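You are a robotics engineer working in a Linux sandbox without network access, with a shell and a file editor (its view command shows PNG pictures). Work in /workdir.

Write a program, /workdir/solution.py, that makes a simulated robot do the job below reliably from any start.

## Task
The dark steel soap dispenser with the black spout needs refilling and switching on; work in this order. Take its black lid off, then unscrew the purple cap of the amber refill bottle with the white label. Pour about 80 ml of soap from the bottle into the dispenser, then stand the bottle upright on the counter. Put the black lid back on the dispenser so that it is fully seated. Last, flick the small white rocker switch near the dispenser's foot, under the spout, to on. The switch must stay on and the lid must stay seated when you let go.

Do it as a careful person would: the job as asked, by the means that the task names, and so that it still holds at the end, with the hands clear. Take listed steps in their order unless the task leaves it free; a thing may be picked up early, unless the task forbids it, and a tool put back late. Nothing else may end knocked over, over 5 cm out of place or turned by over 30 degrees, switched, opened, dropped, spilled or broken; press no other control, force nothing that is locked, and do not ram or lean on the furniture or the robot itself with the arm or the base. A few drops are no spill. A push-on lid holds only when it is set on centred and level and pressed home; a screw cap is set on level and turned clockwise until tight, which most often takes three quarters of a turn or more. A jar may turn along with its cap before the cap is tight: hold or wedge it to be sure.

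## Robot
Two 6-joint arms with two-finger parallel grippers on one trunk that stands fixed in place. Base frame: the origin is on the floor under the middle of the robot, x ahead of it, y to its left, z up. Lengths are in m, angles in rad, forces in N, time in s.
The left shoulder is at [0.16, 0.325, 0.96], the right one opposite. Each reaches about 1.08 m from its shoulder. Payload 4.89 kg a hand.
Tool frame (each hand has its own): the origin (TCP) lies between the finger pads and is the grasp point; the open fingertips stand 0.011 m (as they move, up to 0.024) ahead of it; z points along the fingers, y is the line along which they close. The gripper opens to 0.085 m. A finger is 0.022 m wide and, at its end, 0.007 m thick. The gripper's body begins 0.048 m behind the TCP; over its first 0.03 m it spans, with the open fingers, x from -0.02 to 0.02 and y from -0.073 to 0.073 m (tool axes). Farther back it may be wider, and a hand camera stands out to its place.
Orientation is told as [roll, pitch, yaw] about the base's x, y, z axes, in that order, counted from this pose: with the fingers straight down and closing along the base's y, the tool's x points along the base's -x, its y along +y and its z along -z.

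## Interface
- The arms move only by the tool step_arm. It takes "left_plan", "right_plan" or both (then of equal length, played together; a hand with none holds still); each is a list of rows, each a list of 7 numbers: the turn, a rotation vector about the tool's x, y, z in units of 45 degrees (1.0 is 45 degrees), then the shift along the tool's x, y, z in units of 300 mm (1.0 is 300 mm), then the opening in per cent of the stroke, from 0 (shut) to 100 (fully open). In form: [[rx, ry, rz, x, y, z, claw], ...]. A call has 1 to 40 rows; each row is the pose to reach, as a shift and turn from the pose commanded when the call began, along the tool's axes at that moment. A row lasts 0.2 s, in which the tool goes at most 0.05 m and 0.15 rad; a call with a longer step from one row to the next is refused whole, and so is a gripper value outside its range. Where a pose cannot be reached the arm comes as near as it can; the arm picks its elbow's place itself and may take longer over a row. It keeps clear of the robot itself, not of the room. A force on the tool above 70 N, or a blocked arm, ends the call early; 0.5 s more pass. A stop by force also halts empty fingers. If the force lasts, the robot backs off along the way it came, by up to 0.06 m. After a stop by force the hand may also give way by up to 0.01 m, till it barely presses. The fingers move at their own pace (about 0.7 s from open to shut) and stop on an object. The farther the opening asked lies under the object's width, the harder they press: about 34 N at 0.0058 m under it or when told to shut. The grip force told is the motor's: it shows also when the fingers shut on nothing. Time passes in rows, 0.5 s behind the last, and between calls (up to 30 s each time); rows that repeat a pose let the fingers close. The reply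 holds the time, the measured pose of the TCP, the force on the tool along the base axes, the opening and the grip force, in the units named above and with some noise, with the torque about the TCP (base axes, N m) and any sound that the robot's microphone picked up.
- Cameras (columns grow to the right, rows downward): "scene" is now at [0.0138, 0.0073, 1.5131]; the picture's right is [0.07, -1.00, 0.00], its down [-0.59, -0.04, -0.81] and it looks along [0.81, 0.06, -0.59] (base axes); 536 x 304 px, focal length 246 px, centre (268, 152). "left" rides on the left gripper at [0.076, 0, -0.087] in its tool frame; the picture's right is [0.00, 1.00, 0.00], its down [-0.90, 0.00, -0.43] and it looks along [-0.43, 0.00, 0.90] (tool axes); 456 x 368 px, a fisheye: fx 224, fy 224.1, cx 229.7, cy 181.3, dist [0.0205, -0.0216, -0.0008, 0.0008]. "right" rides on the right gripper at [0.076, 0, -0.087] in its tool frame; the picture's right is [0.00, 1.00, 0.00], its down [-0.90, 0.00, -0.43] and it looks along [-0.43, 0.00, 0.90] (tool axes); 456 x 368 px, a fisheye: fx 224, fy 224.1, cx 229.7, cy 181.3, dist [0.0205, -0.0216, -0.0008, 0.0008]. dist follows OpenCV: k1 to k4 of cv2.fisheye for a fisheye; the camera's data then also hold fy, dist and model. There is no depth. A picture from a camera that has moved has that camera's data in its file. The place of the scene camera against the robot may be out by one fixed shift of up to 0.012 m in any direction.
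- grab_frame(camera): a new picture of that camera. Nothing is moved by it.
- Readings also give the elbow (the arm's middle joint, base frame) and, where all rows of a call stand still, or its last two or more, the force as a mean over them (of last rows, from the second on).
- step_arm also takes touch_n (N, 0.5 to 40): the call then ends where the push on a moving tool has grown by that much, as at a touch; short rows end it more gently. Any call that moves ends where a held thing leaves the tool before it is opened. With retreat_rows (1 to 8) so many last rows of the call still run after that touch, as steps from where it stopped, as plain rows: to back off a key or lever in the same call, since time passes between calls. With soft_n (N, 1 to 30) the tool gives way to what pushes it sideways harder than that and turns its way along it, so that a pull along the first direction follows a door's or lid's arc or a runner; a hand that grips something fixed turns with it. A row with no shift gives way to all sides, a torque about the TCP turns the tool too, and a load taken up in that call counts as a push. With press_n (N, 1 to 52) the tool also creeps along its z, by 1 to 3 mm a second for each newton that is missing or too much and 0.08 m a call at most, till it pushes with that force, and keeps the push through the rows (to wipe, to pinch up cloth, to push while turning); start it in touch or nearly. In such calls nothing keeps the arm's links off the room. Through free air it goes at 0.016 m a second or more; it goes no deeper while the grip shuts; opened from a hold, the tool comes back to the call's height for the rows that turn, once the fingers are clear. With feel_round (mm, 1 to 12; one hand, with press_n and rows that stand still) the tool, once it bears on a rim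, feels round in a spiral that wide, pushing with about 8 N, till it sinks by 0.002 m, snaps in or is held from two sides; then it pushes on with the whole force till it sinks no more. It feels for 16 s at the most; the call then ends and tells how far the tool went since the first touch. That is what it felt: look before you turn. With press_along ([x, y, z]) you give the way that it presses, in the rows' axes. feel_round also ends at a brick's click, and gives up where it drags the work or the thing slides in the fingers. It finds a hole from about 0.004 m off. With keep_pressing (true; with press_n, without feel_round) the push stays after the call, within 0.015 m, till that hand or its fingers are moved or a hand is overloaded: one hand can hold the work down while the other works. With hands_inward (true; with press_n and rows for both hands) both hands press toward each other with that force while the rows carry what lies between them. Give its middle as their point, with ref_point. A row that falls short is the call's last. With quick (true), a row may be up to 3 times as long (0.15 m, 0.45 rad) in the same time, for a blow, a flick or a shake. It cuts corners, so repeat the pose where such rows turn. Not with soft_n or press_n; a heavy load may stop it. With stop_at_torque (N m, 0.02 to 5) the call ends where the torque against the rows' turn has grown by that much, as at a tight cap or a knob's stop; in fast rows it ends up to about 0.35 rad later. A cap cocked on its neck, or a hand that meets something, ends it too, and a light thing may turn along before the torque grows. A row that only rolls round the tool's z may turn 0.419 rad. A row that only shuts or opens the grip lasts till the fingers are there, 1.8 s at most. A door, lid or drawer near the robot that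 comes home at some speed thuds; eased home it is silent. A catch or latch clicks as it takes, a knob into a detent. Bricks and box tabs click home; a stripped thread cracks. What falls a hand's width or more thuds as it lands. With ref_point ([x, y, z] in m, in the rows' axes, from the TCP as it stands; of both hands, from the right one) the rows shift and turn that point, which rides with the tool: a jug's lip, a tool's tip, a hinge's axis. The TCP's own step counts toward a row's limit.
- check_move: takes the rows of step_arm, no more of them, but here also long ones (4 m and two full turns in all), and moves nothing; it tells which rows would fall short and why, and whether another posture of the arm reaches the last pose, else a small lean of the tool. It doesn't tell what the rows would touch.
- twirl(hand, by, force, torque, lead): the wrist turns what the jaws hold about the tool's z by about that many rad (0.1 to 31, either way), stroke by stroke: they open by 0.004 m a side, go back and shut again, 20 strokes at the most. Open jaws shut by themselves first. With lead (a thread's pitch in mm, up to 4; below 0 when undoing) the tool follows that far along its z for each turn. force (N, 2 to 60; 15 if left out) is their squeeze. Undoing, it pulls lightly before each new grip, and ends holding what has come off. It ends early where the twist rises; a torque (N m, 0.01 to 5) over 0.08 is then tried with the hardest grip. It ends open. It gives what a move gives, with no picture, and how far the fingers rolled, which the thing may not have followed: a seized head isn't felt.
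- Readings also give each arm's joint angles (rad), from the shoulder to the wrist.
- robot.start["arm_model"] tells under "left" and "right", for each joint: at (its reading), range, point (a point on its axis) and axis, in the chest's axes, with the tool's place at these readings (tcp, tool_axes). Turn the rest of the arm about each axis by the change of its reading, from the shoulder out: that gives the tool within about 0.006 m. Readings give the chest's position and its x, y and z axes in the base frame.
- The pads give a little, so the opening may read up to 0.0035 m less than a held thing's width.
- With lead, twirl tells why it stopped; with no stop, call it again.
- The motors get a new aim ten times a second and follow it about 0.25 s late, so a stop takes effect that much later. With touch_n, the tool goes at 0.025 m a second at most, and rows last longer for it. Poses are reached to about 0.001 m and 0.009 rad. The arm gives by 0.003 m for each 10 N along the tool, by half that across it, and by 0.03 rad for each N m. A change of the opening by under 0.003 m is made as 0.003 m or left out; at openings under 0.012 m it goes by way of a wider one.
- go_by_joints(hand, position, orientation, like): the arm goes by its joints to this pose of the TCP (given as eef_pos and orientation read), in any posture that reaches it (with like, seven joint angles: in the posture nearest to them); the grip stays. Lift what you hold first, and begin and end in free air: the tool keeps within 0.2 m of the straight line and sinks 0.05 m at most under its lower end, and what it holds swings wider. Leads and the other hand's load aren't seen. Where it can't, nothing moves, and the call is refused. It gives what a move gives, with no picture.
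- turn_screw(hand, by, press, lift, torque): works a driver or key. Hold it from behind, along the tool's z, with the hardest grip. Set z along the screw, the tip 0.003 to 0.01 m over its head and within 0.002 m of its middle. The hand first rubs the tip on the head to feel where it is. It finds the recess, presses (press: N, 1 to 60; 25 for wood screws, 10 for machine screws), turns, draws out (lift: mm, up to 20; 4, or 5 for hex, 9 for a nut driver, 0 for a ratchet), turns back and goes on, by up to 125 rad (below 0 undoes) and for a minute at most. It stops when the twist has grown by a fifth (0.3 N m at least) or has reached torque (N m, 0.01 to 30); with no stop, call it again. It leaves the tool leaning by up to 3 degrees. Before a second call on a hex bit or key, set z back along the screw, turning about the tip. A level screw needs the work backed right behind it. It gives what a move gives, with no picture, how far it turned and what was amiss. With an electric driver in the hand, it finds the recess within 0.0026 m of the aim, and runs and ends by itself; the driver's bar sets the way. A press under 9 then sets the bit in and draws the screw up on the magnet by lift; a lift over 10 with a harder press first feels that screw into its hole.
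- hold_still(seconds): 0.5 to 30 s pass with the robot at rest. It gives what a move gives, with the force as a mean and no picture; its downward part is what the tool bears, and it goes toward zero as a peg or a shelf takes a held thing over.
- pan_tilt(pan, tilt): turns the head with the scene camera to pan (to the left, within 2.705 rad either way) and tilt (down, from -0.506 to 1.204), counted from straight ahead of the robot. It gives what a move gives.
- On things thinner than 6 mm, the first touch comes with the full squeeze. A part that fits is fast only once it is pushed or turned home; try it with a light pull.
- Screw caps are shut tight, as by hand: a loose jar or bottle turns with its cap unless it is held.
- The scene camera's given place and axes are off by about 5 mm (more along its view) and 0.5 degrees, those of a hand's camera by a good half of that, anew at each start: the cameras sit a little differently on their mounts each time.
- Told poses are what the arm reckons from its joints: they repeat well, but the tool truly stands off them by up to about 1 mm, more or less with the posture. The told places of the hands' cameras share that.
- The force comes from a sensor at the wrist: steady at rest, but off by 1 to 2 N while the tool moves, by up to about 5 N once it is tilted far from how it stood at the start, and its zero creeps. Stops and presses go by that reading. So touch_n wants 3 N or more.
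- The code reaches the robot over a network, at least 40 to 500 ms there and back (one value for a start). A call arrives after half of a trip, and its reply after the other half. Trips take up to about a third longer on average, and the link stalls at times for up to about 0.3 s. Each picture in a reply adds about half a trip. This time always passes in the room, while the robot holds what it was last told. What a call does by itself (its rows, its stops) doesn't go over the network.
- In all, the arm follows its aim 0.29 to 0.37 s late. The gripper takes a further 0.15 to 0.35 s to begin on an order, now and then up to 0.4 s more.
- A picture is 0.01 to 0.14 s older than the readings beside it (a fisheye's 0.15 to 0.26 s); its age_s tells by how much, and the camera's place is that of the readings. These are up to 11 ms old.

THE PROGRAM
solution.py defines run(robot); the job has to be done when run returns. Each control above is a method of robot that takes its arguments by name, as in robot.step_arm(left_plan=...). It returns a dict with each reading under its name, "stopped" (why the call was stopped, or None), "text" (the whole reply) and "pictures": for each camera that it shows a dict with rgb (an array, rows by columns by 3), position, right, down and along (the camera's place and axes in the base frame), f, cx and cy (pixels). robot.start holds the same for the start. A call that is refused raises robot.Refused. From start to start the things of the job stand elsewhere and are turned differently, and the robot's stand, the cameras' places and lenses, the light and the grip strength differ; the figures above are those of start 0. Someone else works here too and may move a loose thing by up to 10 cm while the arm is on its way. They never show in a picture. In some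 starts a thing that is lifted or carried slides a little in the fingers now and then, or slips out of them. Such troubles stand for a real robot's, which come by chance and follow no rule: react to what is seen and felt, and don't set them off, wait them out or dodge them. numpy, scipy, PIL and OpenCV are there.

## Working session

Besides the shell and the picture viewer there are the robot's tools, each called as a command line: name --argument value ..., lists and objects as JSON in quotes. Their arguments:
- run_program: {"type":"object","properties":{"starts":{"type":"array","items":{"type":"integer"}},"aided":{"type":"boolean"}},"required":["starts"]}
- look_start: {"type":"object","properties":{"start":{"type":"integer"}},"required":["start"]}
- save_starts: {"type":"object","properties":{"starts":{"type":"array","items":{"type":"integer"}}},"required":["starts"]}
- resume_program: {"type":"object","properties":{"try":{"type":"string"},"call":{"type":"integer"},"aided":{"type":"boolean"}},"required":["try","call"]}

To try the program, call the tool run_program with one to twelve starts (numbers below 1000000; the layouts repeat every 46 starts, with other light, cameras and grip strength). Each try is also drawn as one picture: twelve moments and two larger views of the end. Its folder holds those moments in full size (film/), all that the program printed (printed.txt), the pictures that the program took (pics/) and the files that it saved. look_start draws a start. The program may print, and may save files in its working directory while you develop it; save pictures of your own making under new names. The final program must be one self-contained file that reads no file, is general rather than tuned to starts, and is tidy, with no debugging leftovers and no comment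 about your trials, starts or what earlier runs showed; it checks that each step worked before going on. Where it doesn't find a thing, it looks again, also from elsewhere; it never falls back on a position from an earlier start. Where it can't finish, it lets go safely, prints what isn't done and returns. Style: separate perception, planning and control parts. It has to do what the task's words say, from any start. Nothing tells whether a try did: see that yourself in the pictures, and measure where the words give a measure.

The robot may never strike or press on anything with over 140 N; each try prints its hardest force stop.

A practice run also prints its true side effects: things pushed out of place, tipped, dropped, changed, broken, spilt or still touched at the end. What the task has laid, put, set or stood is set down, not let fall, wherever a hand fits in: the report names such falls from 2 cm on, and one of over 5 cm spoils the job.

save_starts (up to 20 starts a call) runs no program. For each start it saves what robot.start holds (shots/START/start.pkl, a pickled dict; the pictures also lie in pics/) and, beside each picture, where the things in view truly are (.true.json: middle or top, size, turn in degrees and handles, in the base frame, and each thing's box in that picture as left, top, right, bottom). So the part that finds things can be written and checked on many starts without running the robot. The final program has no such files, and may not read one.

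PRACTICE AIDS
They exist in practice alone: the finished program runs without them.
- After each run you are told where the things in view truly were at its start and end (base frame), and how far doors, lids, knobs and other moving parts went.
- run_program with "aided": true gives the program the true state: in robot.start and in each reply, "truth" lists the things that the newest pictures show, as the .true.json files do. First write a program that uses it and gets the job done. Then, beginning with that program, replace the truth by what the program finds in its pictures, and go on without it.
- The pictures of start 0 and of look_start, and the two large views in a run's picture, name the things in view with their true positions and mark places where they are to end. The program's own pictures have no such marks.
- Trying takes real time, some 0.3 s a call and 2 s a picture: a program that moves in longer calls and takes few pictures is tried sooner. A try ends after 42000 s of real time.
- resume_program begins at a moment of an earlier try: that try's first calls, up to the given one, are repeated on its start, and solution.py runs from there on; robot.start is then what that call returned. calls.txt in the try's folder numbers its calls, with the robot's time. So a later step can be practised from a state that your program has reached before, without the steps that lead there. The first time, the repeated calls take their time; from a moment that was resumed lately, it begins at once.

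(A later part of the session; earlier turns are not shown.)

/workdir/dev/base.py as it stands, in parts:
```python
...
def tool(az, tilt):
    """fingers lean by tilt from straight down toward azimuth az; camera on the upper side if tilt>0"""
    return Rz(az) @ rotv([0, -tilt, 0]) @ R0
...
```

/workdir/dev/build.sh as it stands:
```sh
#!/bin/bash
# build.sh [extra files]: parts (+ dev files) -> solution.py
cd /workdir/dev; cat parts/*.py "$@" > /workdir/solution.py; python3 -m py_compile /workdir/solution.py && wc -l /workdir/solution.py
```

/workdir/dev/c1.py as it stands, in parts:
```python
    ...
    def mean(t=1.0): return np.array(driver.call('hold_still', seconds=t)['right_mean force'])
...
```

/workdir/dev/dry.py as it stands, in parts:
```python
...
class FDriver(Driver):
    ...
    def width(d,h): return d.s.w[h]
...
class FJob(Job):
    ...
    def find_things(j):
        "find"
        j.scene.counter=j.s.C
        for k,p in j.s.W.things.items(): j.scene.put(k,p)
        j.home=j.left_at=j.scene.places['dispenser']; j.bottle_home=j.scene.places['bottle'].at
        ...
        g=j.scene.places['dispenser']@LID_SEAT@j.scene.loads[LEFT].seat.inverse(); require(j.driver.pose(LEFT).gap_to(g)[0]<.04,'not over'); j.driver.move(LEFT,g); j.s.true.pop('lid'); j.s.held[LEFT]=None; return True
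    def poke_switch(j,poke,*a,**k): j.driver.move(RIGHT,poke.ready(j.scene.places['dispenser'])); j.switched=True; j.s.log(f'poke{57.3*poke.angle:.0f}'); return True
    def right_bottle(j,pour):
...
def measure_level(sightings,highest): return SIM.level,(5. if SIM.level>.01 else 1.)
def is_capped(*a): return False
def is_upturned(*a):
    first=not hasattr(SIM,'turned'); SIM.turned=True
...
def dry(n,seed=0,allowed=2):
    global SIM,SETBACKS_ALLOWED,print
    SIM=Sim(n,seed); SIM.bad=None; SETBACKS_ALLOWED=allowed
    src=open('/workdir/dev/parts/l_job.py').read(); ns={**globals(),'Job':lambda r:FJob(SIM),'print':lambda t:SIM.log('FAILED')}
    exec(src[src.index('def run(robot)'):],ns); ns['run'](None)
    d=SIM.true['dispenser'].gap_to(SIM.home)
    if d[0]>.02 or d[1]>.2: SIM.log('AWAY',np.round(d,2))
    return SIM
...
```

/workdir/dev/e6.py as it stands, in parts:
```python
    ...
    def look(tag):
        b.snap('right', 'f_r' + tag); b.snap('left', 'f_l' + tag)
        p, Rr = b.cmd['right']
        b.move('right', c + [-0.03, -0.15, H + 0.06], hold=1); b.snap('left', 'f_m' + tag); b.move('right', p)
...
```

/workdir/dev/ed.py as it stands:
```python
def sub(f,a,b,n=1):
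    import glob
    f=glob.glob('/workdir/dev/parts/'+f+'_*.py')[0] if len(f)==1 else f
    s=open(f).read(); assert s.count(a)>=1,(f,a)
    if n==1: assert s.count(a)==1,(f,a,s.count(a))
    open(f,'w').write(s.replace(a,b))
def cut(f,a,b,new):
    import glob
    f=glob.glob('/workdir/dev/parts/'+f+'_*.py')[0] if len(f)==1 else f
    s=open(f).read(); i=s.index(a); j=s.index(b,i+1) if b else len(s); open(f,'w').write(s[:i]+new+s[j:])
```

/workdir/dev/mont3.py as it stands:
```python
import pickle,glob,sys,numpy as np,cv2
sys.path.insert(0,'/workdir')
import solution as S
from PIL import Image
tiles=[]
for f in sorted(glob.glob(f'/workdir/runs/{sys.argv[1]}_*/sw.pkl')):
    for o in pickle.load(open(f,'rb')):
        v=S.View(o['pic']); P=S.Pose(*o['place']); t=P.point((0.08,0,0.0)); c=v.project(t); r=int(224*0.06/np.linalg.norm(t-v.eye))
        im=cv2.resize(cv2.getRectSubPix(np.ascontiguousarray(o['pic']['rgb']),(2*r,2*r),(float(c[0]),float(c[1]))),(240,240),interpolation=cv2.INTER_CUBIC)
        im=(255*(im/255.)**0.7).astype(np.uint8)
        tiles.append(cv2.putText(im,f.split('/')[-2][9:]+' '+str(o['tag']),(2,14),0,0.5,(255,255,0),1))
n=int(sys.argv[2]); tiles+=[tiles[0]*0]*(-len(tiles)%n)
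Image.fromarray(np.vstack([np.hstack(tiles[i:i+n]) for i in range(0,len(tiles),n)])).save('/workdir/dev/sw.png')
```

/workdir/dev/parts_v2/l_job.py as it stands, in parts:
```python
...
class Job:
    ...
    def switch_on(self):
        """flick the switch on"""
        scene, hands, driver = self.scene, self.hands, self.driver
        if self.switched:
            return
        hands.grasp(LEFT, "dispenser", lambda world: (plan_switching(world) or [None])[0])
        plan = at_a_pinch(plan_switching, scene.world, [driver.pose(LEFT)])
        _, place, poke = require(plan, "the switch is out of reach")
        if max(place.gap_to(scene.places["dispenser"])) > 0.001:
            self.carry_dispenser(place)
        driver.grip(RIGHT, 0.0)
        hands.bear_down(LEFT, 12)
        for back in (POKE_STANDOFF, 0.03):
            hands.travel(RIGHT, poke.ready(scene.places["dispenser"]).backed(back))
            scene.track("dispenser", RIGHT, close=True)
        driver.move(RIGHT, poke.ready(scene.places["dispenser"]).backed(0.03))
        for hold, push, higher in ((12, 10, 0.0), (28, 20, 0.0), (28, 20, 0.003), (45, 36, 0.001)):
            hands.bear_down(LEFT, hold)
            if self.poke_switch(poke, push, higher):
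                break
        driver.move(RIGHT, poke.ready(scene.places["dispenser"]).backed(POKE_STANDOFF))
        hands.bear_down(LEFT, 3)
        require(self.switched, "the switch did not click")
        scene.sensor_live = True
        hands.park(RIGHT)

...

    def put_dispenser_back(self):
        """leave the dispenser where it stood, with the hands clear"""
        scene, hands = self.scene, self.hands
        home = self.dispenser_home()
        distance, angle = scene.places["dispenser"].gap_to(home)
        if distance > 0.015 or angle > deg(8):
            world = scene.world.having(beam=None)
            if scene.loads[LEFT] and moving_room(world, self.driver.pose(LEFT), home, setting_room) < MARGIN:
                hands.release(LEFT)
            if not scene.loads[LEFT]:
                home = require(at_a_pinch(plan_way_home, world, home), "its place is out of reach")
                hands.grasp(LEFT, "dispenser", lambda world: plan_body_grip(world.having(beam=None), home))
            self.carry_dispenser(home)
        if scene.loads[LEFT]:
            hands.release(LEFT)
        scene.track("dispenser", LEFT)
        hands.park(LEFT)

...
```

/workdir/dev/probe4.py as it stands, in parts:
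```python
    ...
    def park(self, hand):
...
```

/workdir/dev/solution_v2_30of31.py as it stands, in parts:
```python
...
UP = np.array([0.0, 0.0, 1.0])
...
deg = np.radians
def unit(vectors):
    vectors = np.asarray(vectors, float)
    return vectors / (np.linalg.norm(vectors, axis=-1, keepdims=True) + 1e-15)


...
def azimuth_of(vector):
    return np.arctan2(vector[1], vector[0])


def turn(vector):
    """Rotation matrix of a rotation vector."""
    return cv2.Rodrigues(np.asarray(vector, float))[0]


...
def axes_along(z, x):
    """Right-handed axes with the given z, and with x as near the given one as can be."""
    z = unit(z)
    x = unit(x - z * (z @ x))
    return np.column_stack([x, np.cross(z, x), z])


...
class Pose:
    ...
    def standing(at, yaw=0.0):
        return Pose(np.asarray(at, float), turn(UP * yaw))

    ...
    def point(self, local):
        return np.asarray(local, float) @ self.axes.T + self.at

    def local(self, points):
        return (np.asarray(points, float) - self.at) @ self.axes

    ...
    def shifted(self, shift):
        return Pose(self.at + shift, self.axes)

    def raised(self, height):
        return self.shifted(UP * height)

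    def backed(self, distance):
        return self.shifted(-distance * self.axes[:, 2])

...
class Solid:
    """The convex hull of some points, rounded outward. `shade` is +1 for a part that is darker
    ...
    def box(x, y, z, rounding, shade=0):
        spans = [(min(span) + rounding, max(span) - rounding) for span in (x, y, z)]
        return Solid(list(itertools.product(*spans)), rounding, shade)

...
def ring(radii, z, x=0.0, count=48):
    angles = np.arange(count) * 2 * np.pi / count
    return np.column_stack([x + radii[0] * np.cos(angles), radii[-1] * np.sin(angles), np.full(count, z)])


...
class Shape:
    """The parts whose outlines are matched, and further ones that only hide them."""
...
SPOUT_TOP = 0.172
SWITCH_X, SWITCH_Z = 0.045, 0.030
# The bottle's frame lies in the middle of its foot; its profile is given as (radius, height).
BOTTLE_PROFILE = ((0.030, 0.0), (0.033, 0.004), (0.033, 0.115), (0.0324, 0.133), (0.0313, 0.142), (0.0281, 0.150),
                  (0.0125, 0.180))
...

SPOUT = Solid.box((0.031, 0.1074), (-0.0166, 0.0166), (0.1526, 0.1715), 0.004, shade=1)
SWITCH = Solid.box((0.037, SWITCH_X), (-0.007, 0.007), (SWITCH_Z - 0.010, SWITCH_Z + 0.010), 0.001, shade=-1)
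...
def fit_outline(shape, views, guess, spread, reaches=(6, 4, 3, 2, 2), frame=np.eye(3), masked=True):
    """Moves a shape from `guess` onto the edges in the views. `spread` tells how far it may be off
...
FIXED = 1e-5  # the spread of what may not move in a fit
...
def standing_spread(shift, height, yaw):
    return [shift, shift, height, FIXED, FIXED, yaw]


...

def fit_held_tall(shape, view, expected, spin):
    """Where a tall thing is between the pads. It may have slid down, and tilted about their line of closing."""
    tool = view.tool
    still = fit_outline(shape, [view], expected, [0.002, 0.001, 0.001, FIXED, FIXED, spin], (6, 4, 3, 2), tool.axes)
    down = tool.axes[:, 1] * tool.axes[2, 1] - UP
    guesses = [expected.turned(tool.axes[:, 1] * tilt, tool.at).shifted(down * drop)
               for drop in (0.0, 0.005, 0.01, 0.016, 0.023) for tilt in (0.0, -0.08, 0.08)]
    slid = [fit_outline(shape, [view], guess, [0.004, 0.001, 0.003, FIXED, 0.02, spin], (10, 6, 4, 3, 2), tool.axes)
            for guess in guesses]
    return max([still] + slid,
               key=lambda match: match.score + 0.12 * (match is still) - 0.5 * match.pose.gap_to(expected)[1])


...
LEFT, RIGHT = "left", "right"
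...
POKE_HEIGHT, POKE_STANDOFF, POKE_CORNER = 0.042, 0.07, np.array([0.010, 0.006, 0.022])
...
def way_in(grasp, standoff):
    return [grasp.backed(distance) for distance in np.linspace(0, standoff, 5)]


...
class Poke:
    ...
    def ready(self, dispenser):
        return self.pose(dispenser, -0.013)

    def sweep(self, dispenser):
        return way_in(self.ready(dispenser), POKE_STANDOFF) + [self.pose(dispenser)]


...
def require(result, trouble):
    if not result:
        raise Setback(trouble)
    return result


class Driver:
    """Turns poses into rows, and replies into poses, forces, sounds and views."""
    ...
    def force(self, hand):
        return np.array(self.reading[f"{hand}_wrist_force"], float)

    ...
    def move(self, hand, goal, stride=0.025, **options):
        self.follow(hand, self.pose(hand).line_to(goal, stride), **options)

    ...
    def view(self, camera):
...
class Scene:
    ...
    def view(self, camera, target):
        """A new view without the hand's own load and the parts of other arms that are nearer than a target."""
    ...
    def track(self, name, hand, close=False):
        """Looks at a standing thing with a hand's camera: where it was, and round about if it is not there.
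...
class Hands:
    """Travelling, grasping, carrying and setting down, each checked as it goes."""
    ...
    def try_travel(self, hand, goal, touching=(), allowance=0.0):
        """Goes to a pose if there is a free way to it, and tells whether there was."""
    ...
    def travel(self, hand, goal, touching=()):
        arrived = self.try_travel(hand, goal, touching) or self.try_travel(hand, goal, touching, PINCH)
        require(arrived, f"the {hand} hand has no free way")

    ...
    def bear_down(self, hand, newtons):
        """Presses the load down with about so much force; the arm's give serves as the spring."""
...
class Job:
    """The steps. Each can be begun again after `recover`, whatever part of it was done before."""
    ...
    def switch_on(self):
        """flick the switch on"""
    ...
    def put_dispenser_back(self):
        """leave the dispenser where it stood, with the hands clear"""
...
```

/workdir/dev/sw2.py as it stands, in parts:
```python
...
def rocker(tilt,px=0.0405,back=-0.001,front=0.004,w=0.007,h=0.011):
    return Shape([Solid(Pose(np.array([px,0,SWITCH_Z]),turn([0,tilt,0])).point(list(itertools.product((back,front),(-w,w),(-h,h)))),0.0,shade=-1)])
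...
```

View /workdir/dev/sw.png

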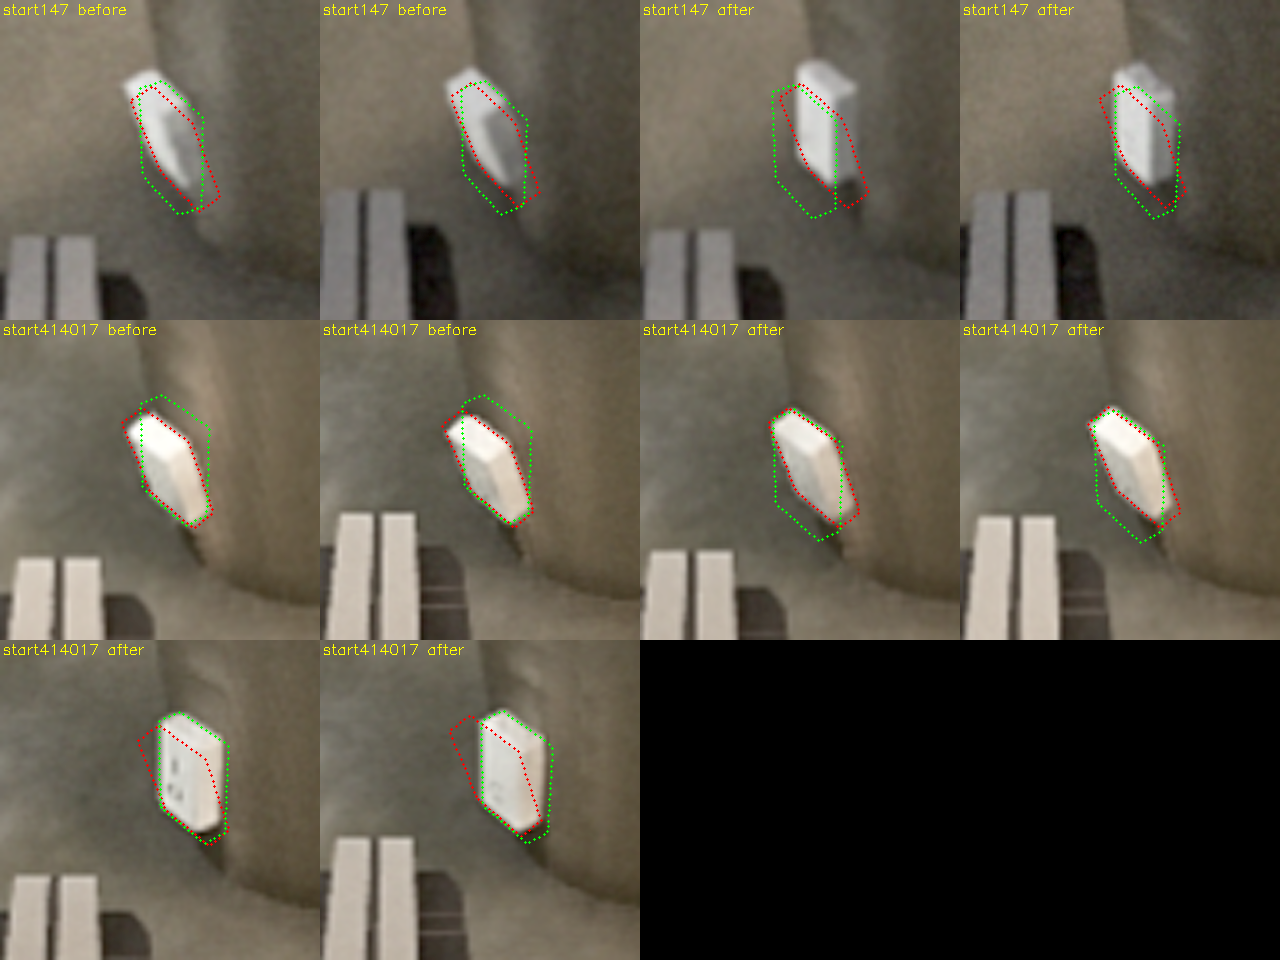

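```bash
cd /workdir/dev; cat > sw5.py <<'E'
exec(open('sw2.py').read().split("if __name__")[0])
import time
def judge(v,P,shapes,rad,count,reaches,spread):
    facing=axes_along(P.point((SWITCH_X,0,SWITCH_Z))-v.eye,UP)
    guesses=[P.shifted(facing@s) for s in [np.zeros(3),*ring([rad],0.0,count=count)]]
    return [max(fit_outline(sh,[v],g,standing_spread(spread,spread,FIXED),reaches).score for g in guesses) for sh in shapes]
on=np.array([d[1] for d in data])
for k,(rad,count,reaches,spread) in eval(sys.argv[1]):
    rng=np.random.default_rng(0); shapes=[rocker(deg(9),**k),rocker(deg(-9),**k)]
    for noise in (0,.002):
        t0=time.time()
        r=np.array([judge(v,P.shifted(rng.normal(0,noise,3)*[1,1,.5]),shapes,rad,count,reaches,spread) for _,_,v,P in data])
        right=np.where(on,r[:,1],r[:,0]); wrong=np.where(on,r[:,0],r[:,1])
        print(k,rad,count,reaches,spread,noise,'right',np.sort(right)[:3].round(2),right.mean().round(2),'margin',np.sort(right-wrong)[:5].round(2),(right-wrong).mean().round(2),round((time.time()-t0)/len(data),2),flush=True)
E
(python3 sw5.py "[(dict(h=.01),(.004,6,(6,4,3,2,1.5),.003)),(dict(h=.01),(.005,6,(5,3,2,1.5),.005))]" > d1.txt & python3 sw5.py "[(dict(h=.01,w=.0065),(.005,6,(5,3,2,1.5),.005)),(dict(h=.01),(.005,8,(6,4,2,1.5),.008))]" > d2.txt; wait); cat d1.txt d2.txt
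```

```text
{'h': 0.01} 0.004 6 (6, 4, 3, 2, 1.5) 0.003 0 right [0.54 0.56 0.58] 0.75 margin [0.15 0.16 0.18 0.21 0.23] 0.35 0.06
{'h': 0.01} 0.004 6 (6, 4, 3, 2, 1.5) 0.003 0.002 right [0.52 0.54 0.55] 0.75 margin [0.15 0.17 0.18 0.19 0.2 ] 0.35 0.06
{'h': 0.01} 0.005 6 (5, 3, 2, 1.5) 0.005 0 right [0.55 0.56 0.59] 0.75 margin [0.15 0.16 0.19 0.23 0.23] 0.35 0.05
{'h': 0.01} 0.005 6 (5, 3, 2, 1.5) 0.005 0.002 right [0.55 0.55 0.56] 0.75 margin [0.15 0.17 0.2  0.2  0.21] 0.35 0.05
{'h': 0.01, 'w': 0.0065} 0.005 6 (5, 3, 2, 1.5) 0.005 0 right [0.53 0.53 0.55] 0.79 margin [0.14 0.17 0.18 0.23 0.24] 0.38 0.05
{'h': 0.01, 'w': 0.0065} 0.005 6 (5, 3, 2, 1.5) 0.005 0.002 right [0.54 0.55 0.57] 0.78 margin [0.17 0.18 0.2  0.23 0.25] 0.38 0.05
{'h': 0.01} 0.005 8 (6, 4, 2, 1.5) 0.008 0 right [0.57 0.57 0.6 ] 0.76 margin [0.13 0.17 0.22 0.23 0.24] 0.35 0.06
{'h': 0.01} 0.005 8 (6, 4, 2, 1.5) 0.008 0.002 right [0.54 0.57 0.59] 0.76 margin [0.15 0.18 0.19 0.22 0.22] 0.35 0.06
```

```bash
cd /workdir/dev; cat > z1.py <<'E'
exec(open('ed.py').read())
sub('b','''SPOUT = Solid.box(''','''def rocker_shape(tilt):
    corners = list(itertools.product((-0.001, 0.004), (-0.0065, 0.0065), (-0.010, 0.010)))
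    return Shape([Solid(Pose(ROCKER_PIVOT, turn([0, tilt, 0])).point(corners), 0.0, shade=-1)])


ROCKER_OFF, ROCKER_ON = rocker_shape(ROCKER_TILT), rocker_shape(-ROCKER_TILT)
SPOUT = Solid.box(''')
sub('b','''SWITCH_X, SWITCH_Z = 0.045, 0.030
''','''SWITCH_X, SWITCH_Z = 0.045, 0.030
ROCKER_PIVOT, ROCKER_TILT = np.array([0.0405, 0.0, SWITCH_Z]), deg(9)
''')
sub('e','''def fit_held_tall(''','''def is_switched_on(view, dispenser):
    """Whether the rocker leans in at its top rather than out; None where the view does not tell."""
    facing = axes_along(dispenser.point(ROCKER_PIVOT) - view.eye, UP)
    guesses = [dispenser] + [dispenser.shifted(facing @ shift) for shift in ring([0.005], 0.0, count=6)]
    spread = standing_spread(0.005, 0.005, FIXED)
    off, on = (max(fit_outline(shape, [view], guess, spread, (5, 3, 2, 1.5)).score for guess in guesses)
               for shape in (ROCKER_OFF, ROCKER_ON))
    return on > off if max(on, off) > 0.45 and abs(on - off) > 0.07 else None


def fit_held_tall(''')
sub('i','''    def sweep(self, dispenser):
        return way_in(self.ready(dispenser), POKE_STANDOFF) + [self.pose(dispenser)]
''','''    def lookout(self, dispenser):
        return self.ready(dispenser).backed(0.03)

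    def way_out(self, dispenser):
        """Just off the rocker, then sideways along the wall, since the sensor is live by then."""
        off = self.pose(dispenser, -0.002)
        return [off, off.shifted(0.025 * np.sign(self.angle) * dispenser.axes[:, 1]), self.lookout(dispenser)]

    def sweep(self, dispenser):
        return way_in(self.ready(dispenser), POKE_STANDOFF) + [self.pose(dispenser), *self.way_out(dispenser)]
''')
cut('l','        for back in (POKE_STANDOFF, 0.03):','    def put_dispenser_back','''        for look in (lambda dispenser: poke.ready(dispenser).backed(POKE_STANDOFF), poke.lookout):
            hands.travel(RIGHT, look(scene.places["dispenser"]))
            scene.track("dispenser", RIGHT, close=True)
        for hold, push, higher in ((12, 10, 0.0), (28, 20, 0.0), (28, 20, 0.003), (45, 36, 0.001)):
            hands.bear_down(LEFT, hold)
            clicked = self.poke_switch(poke, push, higher)
            shown = is_switched_on(driver.view(RIGHT), scene.places["dispenser"])
            self.switched = scene.sensor_live = clicked if shown is None else shown
            if self.switched:
                break
        driver.move(RIGHT, poke.ready(scene.places["dispenser"]).backed(POKE_STANDOFF))
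        hands.bear_down(LEFT, 3)
        require(self.switched, "the switch does not stay on")
        hands.park(RIGHT)

    def poke_switch(self, poke, newtons, higher):
        """Pushes the rocker and draws back; tells whether it clicked, though it may spring back even so."""
        driver, dispenser = self.driver, self.scene.places["dispenser"].raised(higher)
        driver.move(RIGHT, poke.lookout(dispenser))
        driver.sounds.clear()
        driver.push(RIGHT, poke.ready(dispenser).at - driver.pose(RIGHT).at, 0.005, touch_n=6)
        pressed = poke.pose(dispenser, 0.009 + 0.0003 * newtons)
        driver.push(RIGHT, pressed.at - driver.pose(RIGHT).at, 0.001, touch_n=newtons)
        for pose in poke.way_out(dispenser):
            driver.move(RIGHT, pose, 0.008)
        return "click" in driver.sounds

''')
E
python3 z1.py; ./build.sh; grep -n "def poke_switch" -B26 -A14 parts/l_job.py
```

```text
2254 /workdir/solution.py
348-    def switch_on(self):
349-        """flick the switch on"""
350-        scene, hands, driver = self.scene, self.hands, self.driver
351-        if self.switched:
352-            return
353-        hands.grasp(LEFT, "dispenser", lambda world: (plan_switching(world) or [None])[0])
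354-        plan = at_a_pinch(plan_switching, scene.world, [driver.pose(LEFT)])
355-        _, place, poke = require(plan, "the switch is out of reach")
356-        if max(place.gap_to(scene.places["dispenser"])) > 0.001:
357-            self.carry_dispenser(place)
358-        driver.grip(RIGHT, 0.0)
359-        hands.bear_down(LEFT, 12)
360-        for back in (POKE_STANDOFF, 0.03):
361-            hands.travel(RIGHT, poke.ready(scene.places["dispenser"]).backed(back))
362-            scene.track("dispenser", RIGHT, close=True)
363-        driver.move(RIGHT, poke.ready(scene.places["dispenser"]).backed(0.03))
364-        for hold, push, higher in ((12, 10, 0.0), (28, 20, 0.0), (28, 20, 0.003), (45, 36, 0.001)):
365-            hands.bear_down(LEFT, hold)
366-            if self.poke_switch(poke, push, higher):
367-                break
368-        driver.move(RIGHT, poke.ready(scene.places["dispenser"]).backed(POKE_STANDOFF))
369-        hands.bear_down(LEFT, 3)
370-        require(self.switched, "the switch did not click")
371-        scene.sensor_live = True
372-        hands.park(RIGHT)
373-
374:    def poke_switch(self, poke, newtons, higher):
375-        driver, dispenser = self.driver, self.scene.places["dispenser"].raised(higher)
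376-        driver.sounds.clear()
377-        driver.push(RIGHT, poke.ready(dispenser).at - driver.pose(RIGHT).at, 0.005, touch_n=6)
378-        pressed = poke.pose(dispenser, 0.009 + 0.0003 * newtons)
379-        driver.push(RIGHT, pressed.at - driver.pose(RIGHT).at, 0.001, touch_n=newtons)
380-        self.switched = "click" in driver.sounds
381-        driver.move(RIGHT, poke.pose(dispenser, -0.018), 0.008)
382-        return self.switched
383-
384-    def put_dispenser_back(self):
385-        """leave the dispenser where it stood, with the hands clear"""
386-        scene, hands = self.scene, self.hands
387-        home = self.dispenser_home()
388-        distance, angle = scene.places["dispenser"].gap_to(home)Traceback (most recent call last):
  File "/workdir/dev/z1.py", line 2, in <module>
    sub('b','''SPOUT = Solid.box(''','''def rocker_shape(tilt):
    ~~~^^^^^^^^^^^^^^^^^^^^^^^^^^^^^^^^^^^^^^^^^^^^^^^^^^^^^^^^
        corners = list(itertools.product((-0.001, 0.004), (-0.0065, 0.0065), (-0.010, 0.010)))
        ^^^^^^^^^^^^^^^^^^^^^^^^^^^^^^^^^^^^^^^^^^^^^^^^^^^^^^^^^^^^^^^^^^^^^^^^^^^^^^^^^^^^^^
    ...<3 lines>...
    ROCKER_OFF, ROCKER_ON = rocker_shape(ROCKER_TILT), rocker_shape(-ROCKER_TILT)
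    ^^^^^^^^^^^^^^^^^^^^^^^^^^^^^^^^^^^^^^^^^^^^^^^^^^^^^^^^^^^^^^^^^^^^^^^^^^^^^
    SPOUT = Solid.box(''')
    ^^^^^^^^^^^^^^^^^^^^^^
  File "<string>", line 4, in sub
AssertionError: ('/workdir/dev/parts/b_shapes.py', 'SPOUT = Solid.box(')
```

```bash
cd /workdir/dev; sed -i "s/sub('b',/sub('c',/; s/self.pose(dispenser, -0.002)/self.pose(dispenser, -0.001)/" z1.py; python3 z1.py; ./build.sh; diff -r parts parts_v2 | grep -c '^[<>]'
cat > probe5.py <<'E'

import pickle as _pk
_OUT = []
def _snap(job, robot, tag):
    d = job.driver; r = robot.grab_frame(camera=RIGHT); tool = d.pose(RIGHT); P = job.scene.places["dispenser"]
    _OUT.append(dict(tag=tag, pic=dict(r["pictures"][RIGHT]), tool=(tool.at, tool.axes), width=d.width(RIGHT), time=d.reading['time'],
                     mount=np.median(d.mounts[RIGHT], axis=0), place=(P.at, P.axes), truth=r.get("truth")))
def run(robot):
    global is_switched_on
    job = Job(robot); job.find_things()
    park0, poke0, see0 = Hands.park, Job.poke_switch, is_switched_on
    def poked(self, poke, *a):
        r = poke0(self, poke, *a); print('poke', round(np.degrees(poke.angle)), a, 'click', r, end=' '); _snap(job, robot, 'after'); return r
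    def is_switched_on(*a):
        r = see0(*a); print('seen', r); return r
    Job.poke_switch = poked
    def park(self, hand):
        if hand == RIGHT and job.switched and _OUT[-1]['tag'] != 'far':
            d = job.driver; job.hands.try_travel(RIGHT, d.pose(RIGHT).backed(0.06)); _snap(job, robot, 'far')
        park0(self, hand)
    Hands.park = park
    job.switch_on()
    _pk.dump(_OUT, open('sw.pkl', 'wb'))
    job.put_dispenser_back()
E
python3 - <<'E'
s=open('/workdir/dev/dry.py').read()
s=s.replace("j.driver.move(RIGHT,poke.ready(j.scene.places['dispenser'])); j.switched=True;","[j.driver.move(RIGHT,p) for p in [poke.ready(j.scene.places['dispenser']),*poke.way_out(j.scene.places['dispenser'])]];")
s=s.replace("def is_capped(*a): return False","def is_capped(*a): return False\ndef is_switched_on(*a): return True")
open('/workdir/dev/dry.py','w').write(s)
E
head -20 lib.py; ./build.sh probe5.py
```

```text
2282 /workdir/solution.py
48
import sys,glob,pickle,os,time
sys.path.insert(0,'/workdir/dev')
from mont import mont
for _f in sorted(glob.glob('/workdir/dev/parts/*.py')): exec(compile(open(_f).read(),_f,'exec'))
np.set_printoptions(precision=4, suppress=True, linewidth=200)
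def data():
    out={}
    for f in sorted(glob.glob('/workdir/runs/01[12]_start*/data.pkl')):
        out[int(f.split('start')[1].split('/')[0])]={k:v for k,v in pickle.load(open(f,'rb')).items() if isinstance(v,dict)}
    return out
def mkview(e,mount=np.zeros(3)):
    if e['pic'].get('model')!='fisheye': return View(e['pic'])
    return View(e['pic'],Pose(*e['pose']),e['width'],mount)
def tdisp(T):
    d=T['sensor soap dispenser']; sp=np.radians(d['yaw']-90)
    c=np.array(d['centre'])-0.0375*heading(sp)
    if 'dispenser lid' in T and np.linalg.norm(c[:2]-T['dispenser lid']['centre'][:2])<.002: c=(c+T['dispenser lid']['centre'])/2
    c[2]=0.875; return Pose.standing(c,sp)
def tbot(T):
    c=np.array(T['soap refill bottle']['centre']); c[2]-=0.099; return Pose.standing(c)
2306 /workdir/solution.py
```

run_program --starts '[92000,147,414017,460004,158,9]' --aided true

```text
start 92000: the program ran to its end; ended at 92 s after 56 calls; force stops 0; side effects: none; picture: runs/054_start92000/film.png
truly, at the start (base frame, m): sensor soap dispenser middle [0.819, 0.034, 0.961], turned 40.0 degrees; soap refill bottle middle [0.745, -0.325, 0.974], turned 112.0 degrees; counter top [1.03, -0.33, 0.875], turned -180.0 degrees; bottle cap middle [0.745, -0.325, 1.068], turned 112.0 degrees
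truly, at the end (base frame, m): sensor soap dispenser middle [0.817, 0.032, 0.961], turned 39.0 degrees; soap refill bottle middle [0.745, -0.325, 0.974], turned 112.0 degrees; counter top [1.03, -0.33, 0.875], turned -180.0 degrees; bottle cap middle [0.745, -0.325, 1.068], turned 112.0 degrees; dispenser lid middle [0.793, 0.061, 1.032], turned 39.0 degrees; water jug middle [0.832, 0.478, 0.945], turned 20.0 degrees
truly, parts that move: care chest top drawer slides from 0 (shut) to 360 (open) mm: 0 at the start, 0 to 0 on the way, 0 at the end; roller switch turns from -9 (shut) to 9 (open) degrees: -9 at the start, -9 to -9 on the way, -9 at the end; hair dryer switch slides from 0 (shut) to 22 (open) mm: 0 at the start, 0 to 0 on the way, 0 at the end; roller set lid turns from 0 (shut) to 100 (open) degrees: -0 at the start, -0 to -0 on the way, -0 at the end; care chest middle drawer slides from 0 (shut) to 360 (open) mm: 0 at the start, 0 to 0 on the way, 0 at the end; makeup chest top drawer slides from 0 (shut) to 360 (open) mm: 0 at the start, 0 to 0 on the way, 0 at the end; dispenser switch turns from -9 (shut) to 9 (open) degrees: -9 at the start, -9 to 9 on the way, 9 at the end
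poke -65 (10, 0.0) click True seen True

start 147: the program ran to its end; ended at 102 s after 61 calls; force stops 0; side effects: something was spilt; picture: runs/054_start147/film.png
truly, at the start (base frame, m): sensor soap dispenser middle [0.814, 0.197, 0.961], turned -179.0 degrees; soap refill bottle middle [0.722, -0.293, 0.974], turned -33.0 degrees; counter top [1.03, -0.33, 0.875], turned -180.0 degrees; bottle cap middle [0.722, -0.293, 1.068], turned -33.0 degrees
truly, at the end (base frame, m): sensor soap dispenser middle [0.813, 0.196, 0.961], turned -177.0 degrees; soap refill bottle middle [0.722, -0.293, 0.974], turned -33.0 degrees; counter top [1.03, -0.33, 0.875], turned -180.0 degrees; bottle cap middle [0.722, -0.293, 1.068], turned -33.0 degrees; dispenser lid middle [0.815, 0.159, 1.032], turned -177.0 degrees; water jug middle [0.832, 0.478, 0.945], turned 20.0 degrees
truly, parts that move: care chest top drawer slides from 0 (shut) to 360 (open) mm: 0 at the start, 0 to 0 on the way, 0 at the end; hair dryer switch slides from 0 (shut) to 22 (open) mm: 0 at the start, 0 to 0 on the way, 0 at the end; flosser dial turns from 0 (shut) to 160 (open) degrees: 0 at the start, 0 to 0 on the way, 0 at the end; care chest middle drawer slides from 0 (shut) to 360 (open) mm: 0 at the start, 0 to 0 on the way, 0 at the end; dispenser switch turns from -9 (shut) to 9 (open) degrees: -9 at the start, -9 to 9 on the way, 9 at the end; jet button slides from 0 (shut) to 3 (open) mm: -0 at the start, -0 to -0 on the way, -0 at the end
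poke 65 (10, 0.0) click True seen True

start 414017: the program ran to its end; ended at 101 s after 56 calls; force stops 0; side effects: something was spilt; picture: runs/054_start414017/film.png
truly, at the start (base frame, m): sensor soap dispenser middle [0.75, 0.16, 0.961], turned -80.0 degrees; soap refill bottle middle [0.793, -0.378, 0.974], turned 159.0 degrees; counter top [1.03, -0.38, 0.875], turned 180.0 degrees
truly, at the end (base frame, m): sensor soap dispenser middle [0.755, 0.161, 0.961], turned -80.0 degrees; soap refill bottle middle [0.793, -0.378, 0.974], turned 159.0 degrees; counter top [1.03, -0.38, 0.875], turned 180.0 degrees; bottle cap middle [0.793, -0.378, 1.068], turned 159.0 degrees; dispenser lid middle [0.792, 0.168, 1.032], turned -80.0 degrees; water jug middle [0.832, 0.428, 0.945], turned 20.0 degrees
truly, parts that move: care chest top drawer slides from 0 (shut) to 360 (open) mm: 0 at the start, 0 to 0 on the way, 0 at the end; care chest middle drawer slides from 0 (shut) to 360 (open) mm: 0 at the start, 0 to 0 on the way, 0 at the end; dispenser switch turns from -9 (shut) to 9 (open) degrees: -9 at the start, -9 to 9 on the way, 9 at the end; jet button slides from 0 (shut) to 3 (open) mm: -0 at the start, -0 to -0 on the way, -0 at the end; flosser dial turns from 0 (shut) to 160 (open) degrees: 0 at the start, 0 to 0 on the way, 0 at the end; hair dryer switch slides from 0 (shut) to 22 (open) mm: 0 at the start, 0 to 0 on the way, 0 at the end
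poke 58 (10, 0.0) click False seen False
poke 58 (20, 0.0) click True seen True

start 460004: the program ran to its end; ended at 86 s after 48 calls; force stops 0; side effects: none; picture: runs/054_start460004/film.png
truly, at the start (base frame, m): sensor soap dispenser middle [0.828, 0.075, 0.961], turned -116.0 degrees; soap refill bottle middle [0.74, -0.281, 0.974], turned 176.0 degrees; counter top [0.98, -0.38, 0.875], turned -180.0 degrees
truly, at the end (base frame, m): sensor soap dispenser middle [0.829, 0.075, 0.961], turned -116.0 degrees; soap refill bottle middle [0.74, -0.281, 0.974], turned 176.0 degrees; counter top [0.98, -0.38, 0.875], turned -180.0 degrees; bottle cap middle [0.74, -0.281, 1.068], turned 176.0 degrees; water jug middle [0.782, 0.428, 0.945], turned 20.0 degrees; dispenser lid middle [0.862, 0.058, 1.032], turned -116.0 degrees; silver ring middle [0.916, -0.428, 0.882], turned 180.0 degrees
truly, parts that move: care chest top drawer slides from 0 (shut) to 360 (open) mm: 0 at the start, 0 to 0 on the way, 0 at the end; roller set lid turns from 0 (shut) to 100 (open) degrees: -0 at the start, -0 to -0 on the way, -0 at the end; jet button slides from 0 (shut) to 3 (open) mm: -0 at the start, -0 to -0 on the way, -0 at the end; roller switch turns from -9 (shut) to 9 (open) degrees: -9 at the start, -9 to -9 on the way, -9 at the end; care chest middle drawer slides from 0 (shut) to 360 (open) mm: 0 at the start, 0 to 0 on the way, 0 at the end; dispenser switch turns from -9 (shut) to 9 (open) degrees: -9 at the start, -9 to 9 on the way, 9 at the end
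poke 58 (10, 0.0) click True seen True

start 158: the program ran to its end; ended at 101 s after 57 calls; force stops 0; side effects: none; picture: runs/054_start158/film.png
truly, at the start (base frame, m): sensor soap dispenser middle [0.76, 0.101, 0.961], turned 49.0 degrees; soap refill bottle middle [0.736, -0.174, 0.974], turned -108.0 degrees; counter top [0.98, -0.33, 0.875], turned 180.0 degrees; dispenser lid middle [0.732, 0.126, 1.032], turned 49.0 degrees
truly, at the end (base frame, m): sensor soap dispenser middle [0.759, 0.099, 0.961], turned 48.0 degrees; soap refill bottle middle [0.736, -0.174, 0.974], turned -108.0 degrees; counter top [0.98, -0.33, 0.875], turned 180.0 degrees; bottle cap middle [0.736, -0.174, 1.068], turned -108.0 degrees; dispenser lid middle [0.731, 0.124, 1.032], turned 48.0 degrees; water jug middle [0.782, 0.478, 0.945], turned 20.0 degrees
truly, parts that move: care chest top drawer slides from 0 (shut) to 360 (open) mm: 0 at the start, 0 to 0 on the way, 0 at the end; care chest middle drawer slides from 0 (shut) to 360 (open) mm: 0 at the start, 0 to 0 on the way, 0 at the end; hair dryer switch slides from 0 (shut) to 22 (open) mm: 0 at the start, 0 to 0 on the way, 0 at the end; makeup chest top drawer slides from 0 (shut) to 360 (open) mm: 0 at the start, 0 to 0 on the way, 0 at the end; dispenser switch turns from -9 (shut) to 9 (open) degrees: -9 at the start, -9 to 9 on the way, 9 at the end; roller switch turns from -9 (shut) to 9 (open) degrees: -9 at the start, -9 to -9 on the way, -9 at the end
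poke -72 (10, 0.0) click True seen True

start 9: the program ran to its end; ended at 103 s after 55 calls; force stops 0; side effects: none; picture: runs/054_start9/film.png
truly, at the start (base frame, m): sensor soap dispenser middle [0.814, 0.197, 0.961], turned -179.0 degrees; soap refill bottle middle [0.722, -0.293, 0.974], turned -33.0 degrees; counter top [1.03, -0.33, 0.875], turned -180.0 degrees; bottle cap middle [0.722, -0.293, 1.068], turned -33.0 degrees
truly, at the end (base frame, m): sensor soap dispenser middle [0.814, 0.199, 0.961], turned -180.0 degrees; soap refill bottle middle [0.722, -0.293, 0.974], turned -33.0 degrees; counter top [1.03, -0.33, 0.875], turned -180.0 degrees; bottle cap middle [0.722, -0.293, 1.068], turned -33.0 degrees; dispenser lid middle [0.814, 0.162, 1.032], turned -180.0 degrees; water jug middle [0.832, 0.478, 0.945], turned 20.0 degrees
truly, parts that move: care chest top drawer slides from 0 (shut) to 360 (open) mm: 0 at the start, 0 to 0 on the way, 0 at the end; hair dryer switch slides from 0 (shut) to 22 (open) mm: 0 at the start, 0 to 0 on the way, 0 at the end; care chest middle drawer slides from 0 (shut) to 360 (open) mm: 0 at the start, 0 to 0 on the way, 0 at the end; flosser dial turns from 0 (shut) to 160 (open) degrees: 0 at the start, 0 to 0 on the way, 0 at the end; dispenser switch turns from -9 (shut) to 9 (open) degrees: -9 at the start, -9 to 9 on the way, 9 at the end
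poke 65 (10, 0.0) click True seen True
```

```bash
cd /workdir/dev; python3 mont3.py 054 5; for s in 147 414017 9 460004; do echo == $s; grep -n "" /workdir/runs/054_start$s/calls.txt | tail -32 | cut -c1-220 | head -22; done
```

```text
== 147
30:30 48.2 s grab_frame
31:31 50.5 s step_arm
32:32 52.8 s step_arm
33:33 54.4 s step_arm
34:34 55.7 s step_arm
35:35 56.9 s step_arm
36:36 63.0 s step_arm
37:37 63.0 s grab_frame
38:38 65.4 s step_arm
39:39 65.5 s grab_frame
40:40 66.7 s step_arm
41:41 68.9 s step_arm
42:42 73.8 s step_arm
43:43 74.9 s step_arm
44:44 76.7 s step_arm
45:45 78.5 s step_arm
46:46 78.5 s grab_frame
47:47 78.6 s grab_frame
48:48 80.1 s step_arm
49:49 81.2 s step_arm
50:50 82.6 s step_arm
51:51 82.7 s grab_frame
== 414017
25:25 47.2 s grab_frame
26:26 48.7 s step_arm
27:27 48.8 s grab_frame
28:28 50.1 s step_arm
29:29 51.3 s step_arm
30:30 53.6 s step_arm
31:31 58.0 s step_arm
32:32 59.2 s step_arm
33:33 60.9 s step_arm
34:34 62.7 s step_arm
35:35 62.8 s grab_frame
36:36 62.9 s grab_frame
37:37 64.5 s step_arm
38:38 66.1 s step_arm
39:39 67.5 s step_arm
40:40 68.8 s step_arm
41:41 70.0 s step_arm
42:42 72.4 s step_arm
43:43 78.9 s step_arm
44:44 80.3 s step_arm
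45:45 82.0 s step_arm
46:46 83.8 s step_arm
== 9
24:24 43.4 s grab_frame
25:25 46.7 s step_arm
26:26 49.3 s step_arm
27:27 51.0 s step_arm
28:28 52.4 s step_arm
29:29 57.5 s step_arm
30:30 57.7 s grab_frame
31:31 59.3 s step_arm
32:32 59.6 s grab_frame
33:33 61.0 s step_arm
34:34 62.2 s step_arm
35:35 64.5 s step_arm
36:36 70.6 s step_arm
37:37 71.8 s step_arm
38:38 73.7 s step_arm
39:39 75.5 s step_arm
40:40 75.7 s grab_frame
41:41 76.0 s grab_frame
42:42 77.7 s step_arm
43:43 78.9 s step_arm
44:44 80.4 s step_arm
45:45 80.6 s grab_frame
== 460004
17:17 33.8 s step_arm
18:18 34.0 s grab_frame
19:19 36.7 s step_arm
20:20 36.9 s grab_frame
21:21 38.4 s step_arm
22:22 40.2 s step_arm
23:23 42.5 s step_arm
24:24 43.9 s step_arm
25:25 45.4 s step_arm
26:26 46.6 s step_arm
27:27 51.1 s step_arm
28:28 51.3 s grab_frame
29:29 52.9 s step_arm
30:30 53.1 s grab_frame
31:31 54.6 s step_arm
32:32 56.8 s step_arm
33:33 61.9 s step_arm
34:34 63.2 s step_arm
35:35 65.0 s step_arm
36:36 66.8 s step_arm
37:37 67.1 s grab_frame
38:38 67.4 s grab_frame
```

View /workdir/dev/sw.png

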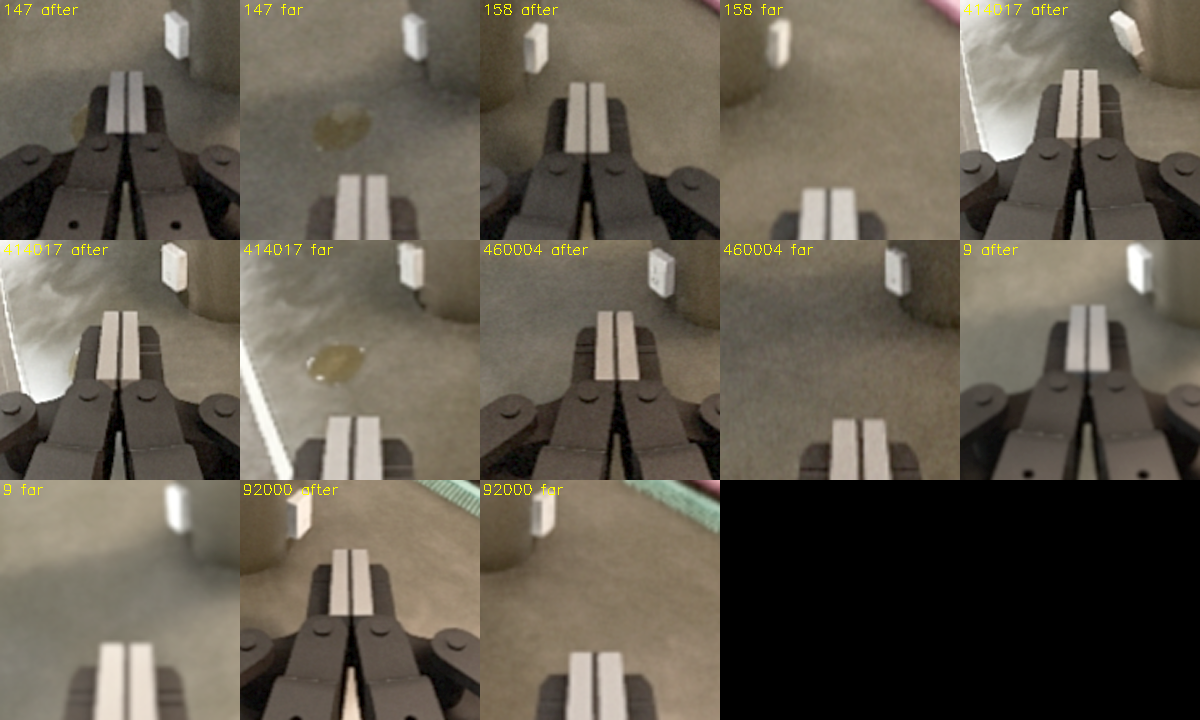

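```bash
cd /workdir/dev; cat > probe6.py <<'E'

def run(robot):
    job = Job(robot); job.find_things()
    move0, push0, poke0, on = Driver.move, Driver.push, Job.poke_switch, []
    def tell(tag):
        d = job.driver; r = robot.grab_frame(camera=RIGHT); T = {t['name']: t for t in r['truth']}; D = job.scene.places['dispenser']
        sw = T.get('dispenser switch')
        if sw:
            ax = np.array(sw['axis']); x = np.cross(ax, UP); x = unit(x * np.sign(x @ D.axes[:, 0]))
            true = Pose.standing(np.array(sw['pivot']) - 0.0405 * x - UP * SWITCH_Z, azimuth_of(x))
            print(' ', tag, 'tcp true', (true.local(d.pose(RIGHT).at) * 1000).round(1), 'believed', (D.local(d.pose(RIGHT).at) * 1000).round(1), 'F', (d.force(RIGHT) @ D.axes).round(1), sw['now'])
    def move(self, hand, *a, **k):
        r = move0(self, hand, *a, **k); on and tell('move'); return r
    def push(self, hand, *a, **k):
        r = push0(self, hand, *a, **k); on and tell('push'); return r
    def poked(self, poke, *a):
        on.append(1); r = poke0(self, poke, *a); on.clear(); print('poke', round(np.degrees(poke.angle)), a, 'click', r); return r
    Driver.move, Driver.push, Job.poke_switch = move, push, poked
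    job.switch_on()
    job.put_dispenser_back()
E
./build.sh probe6.py
```

```text
2302 /workdir/solution.py
```

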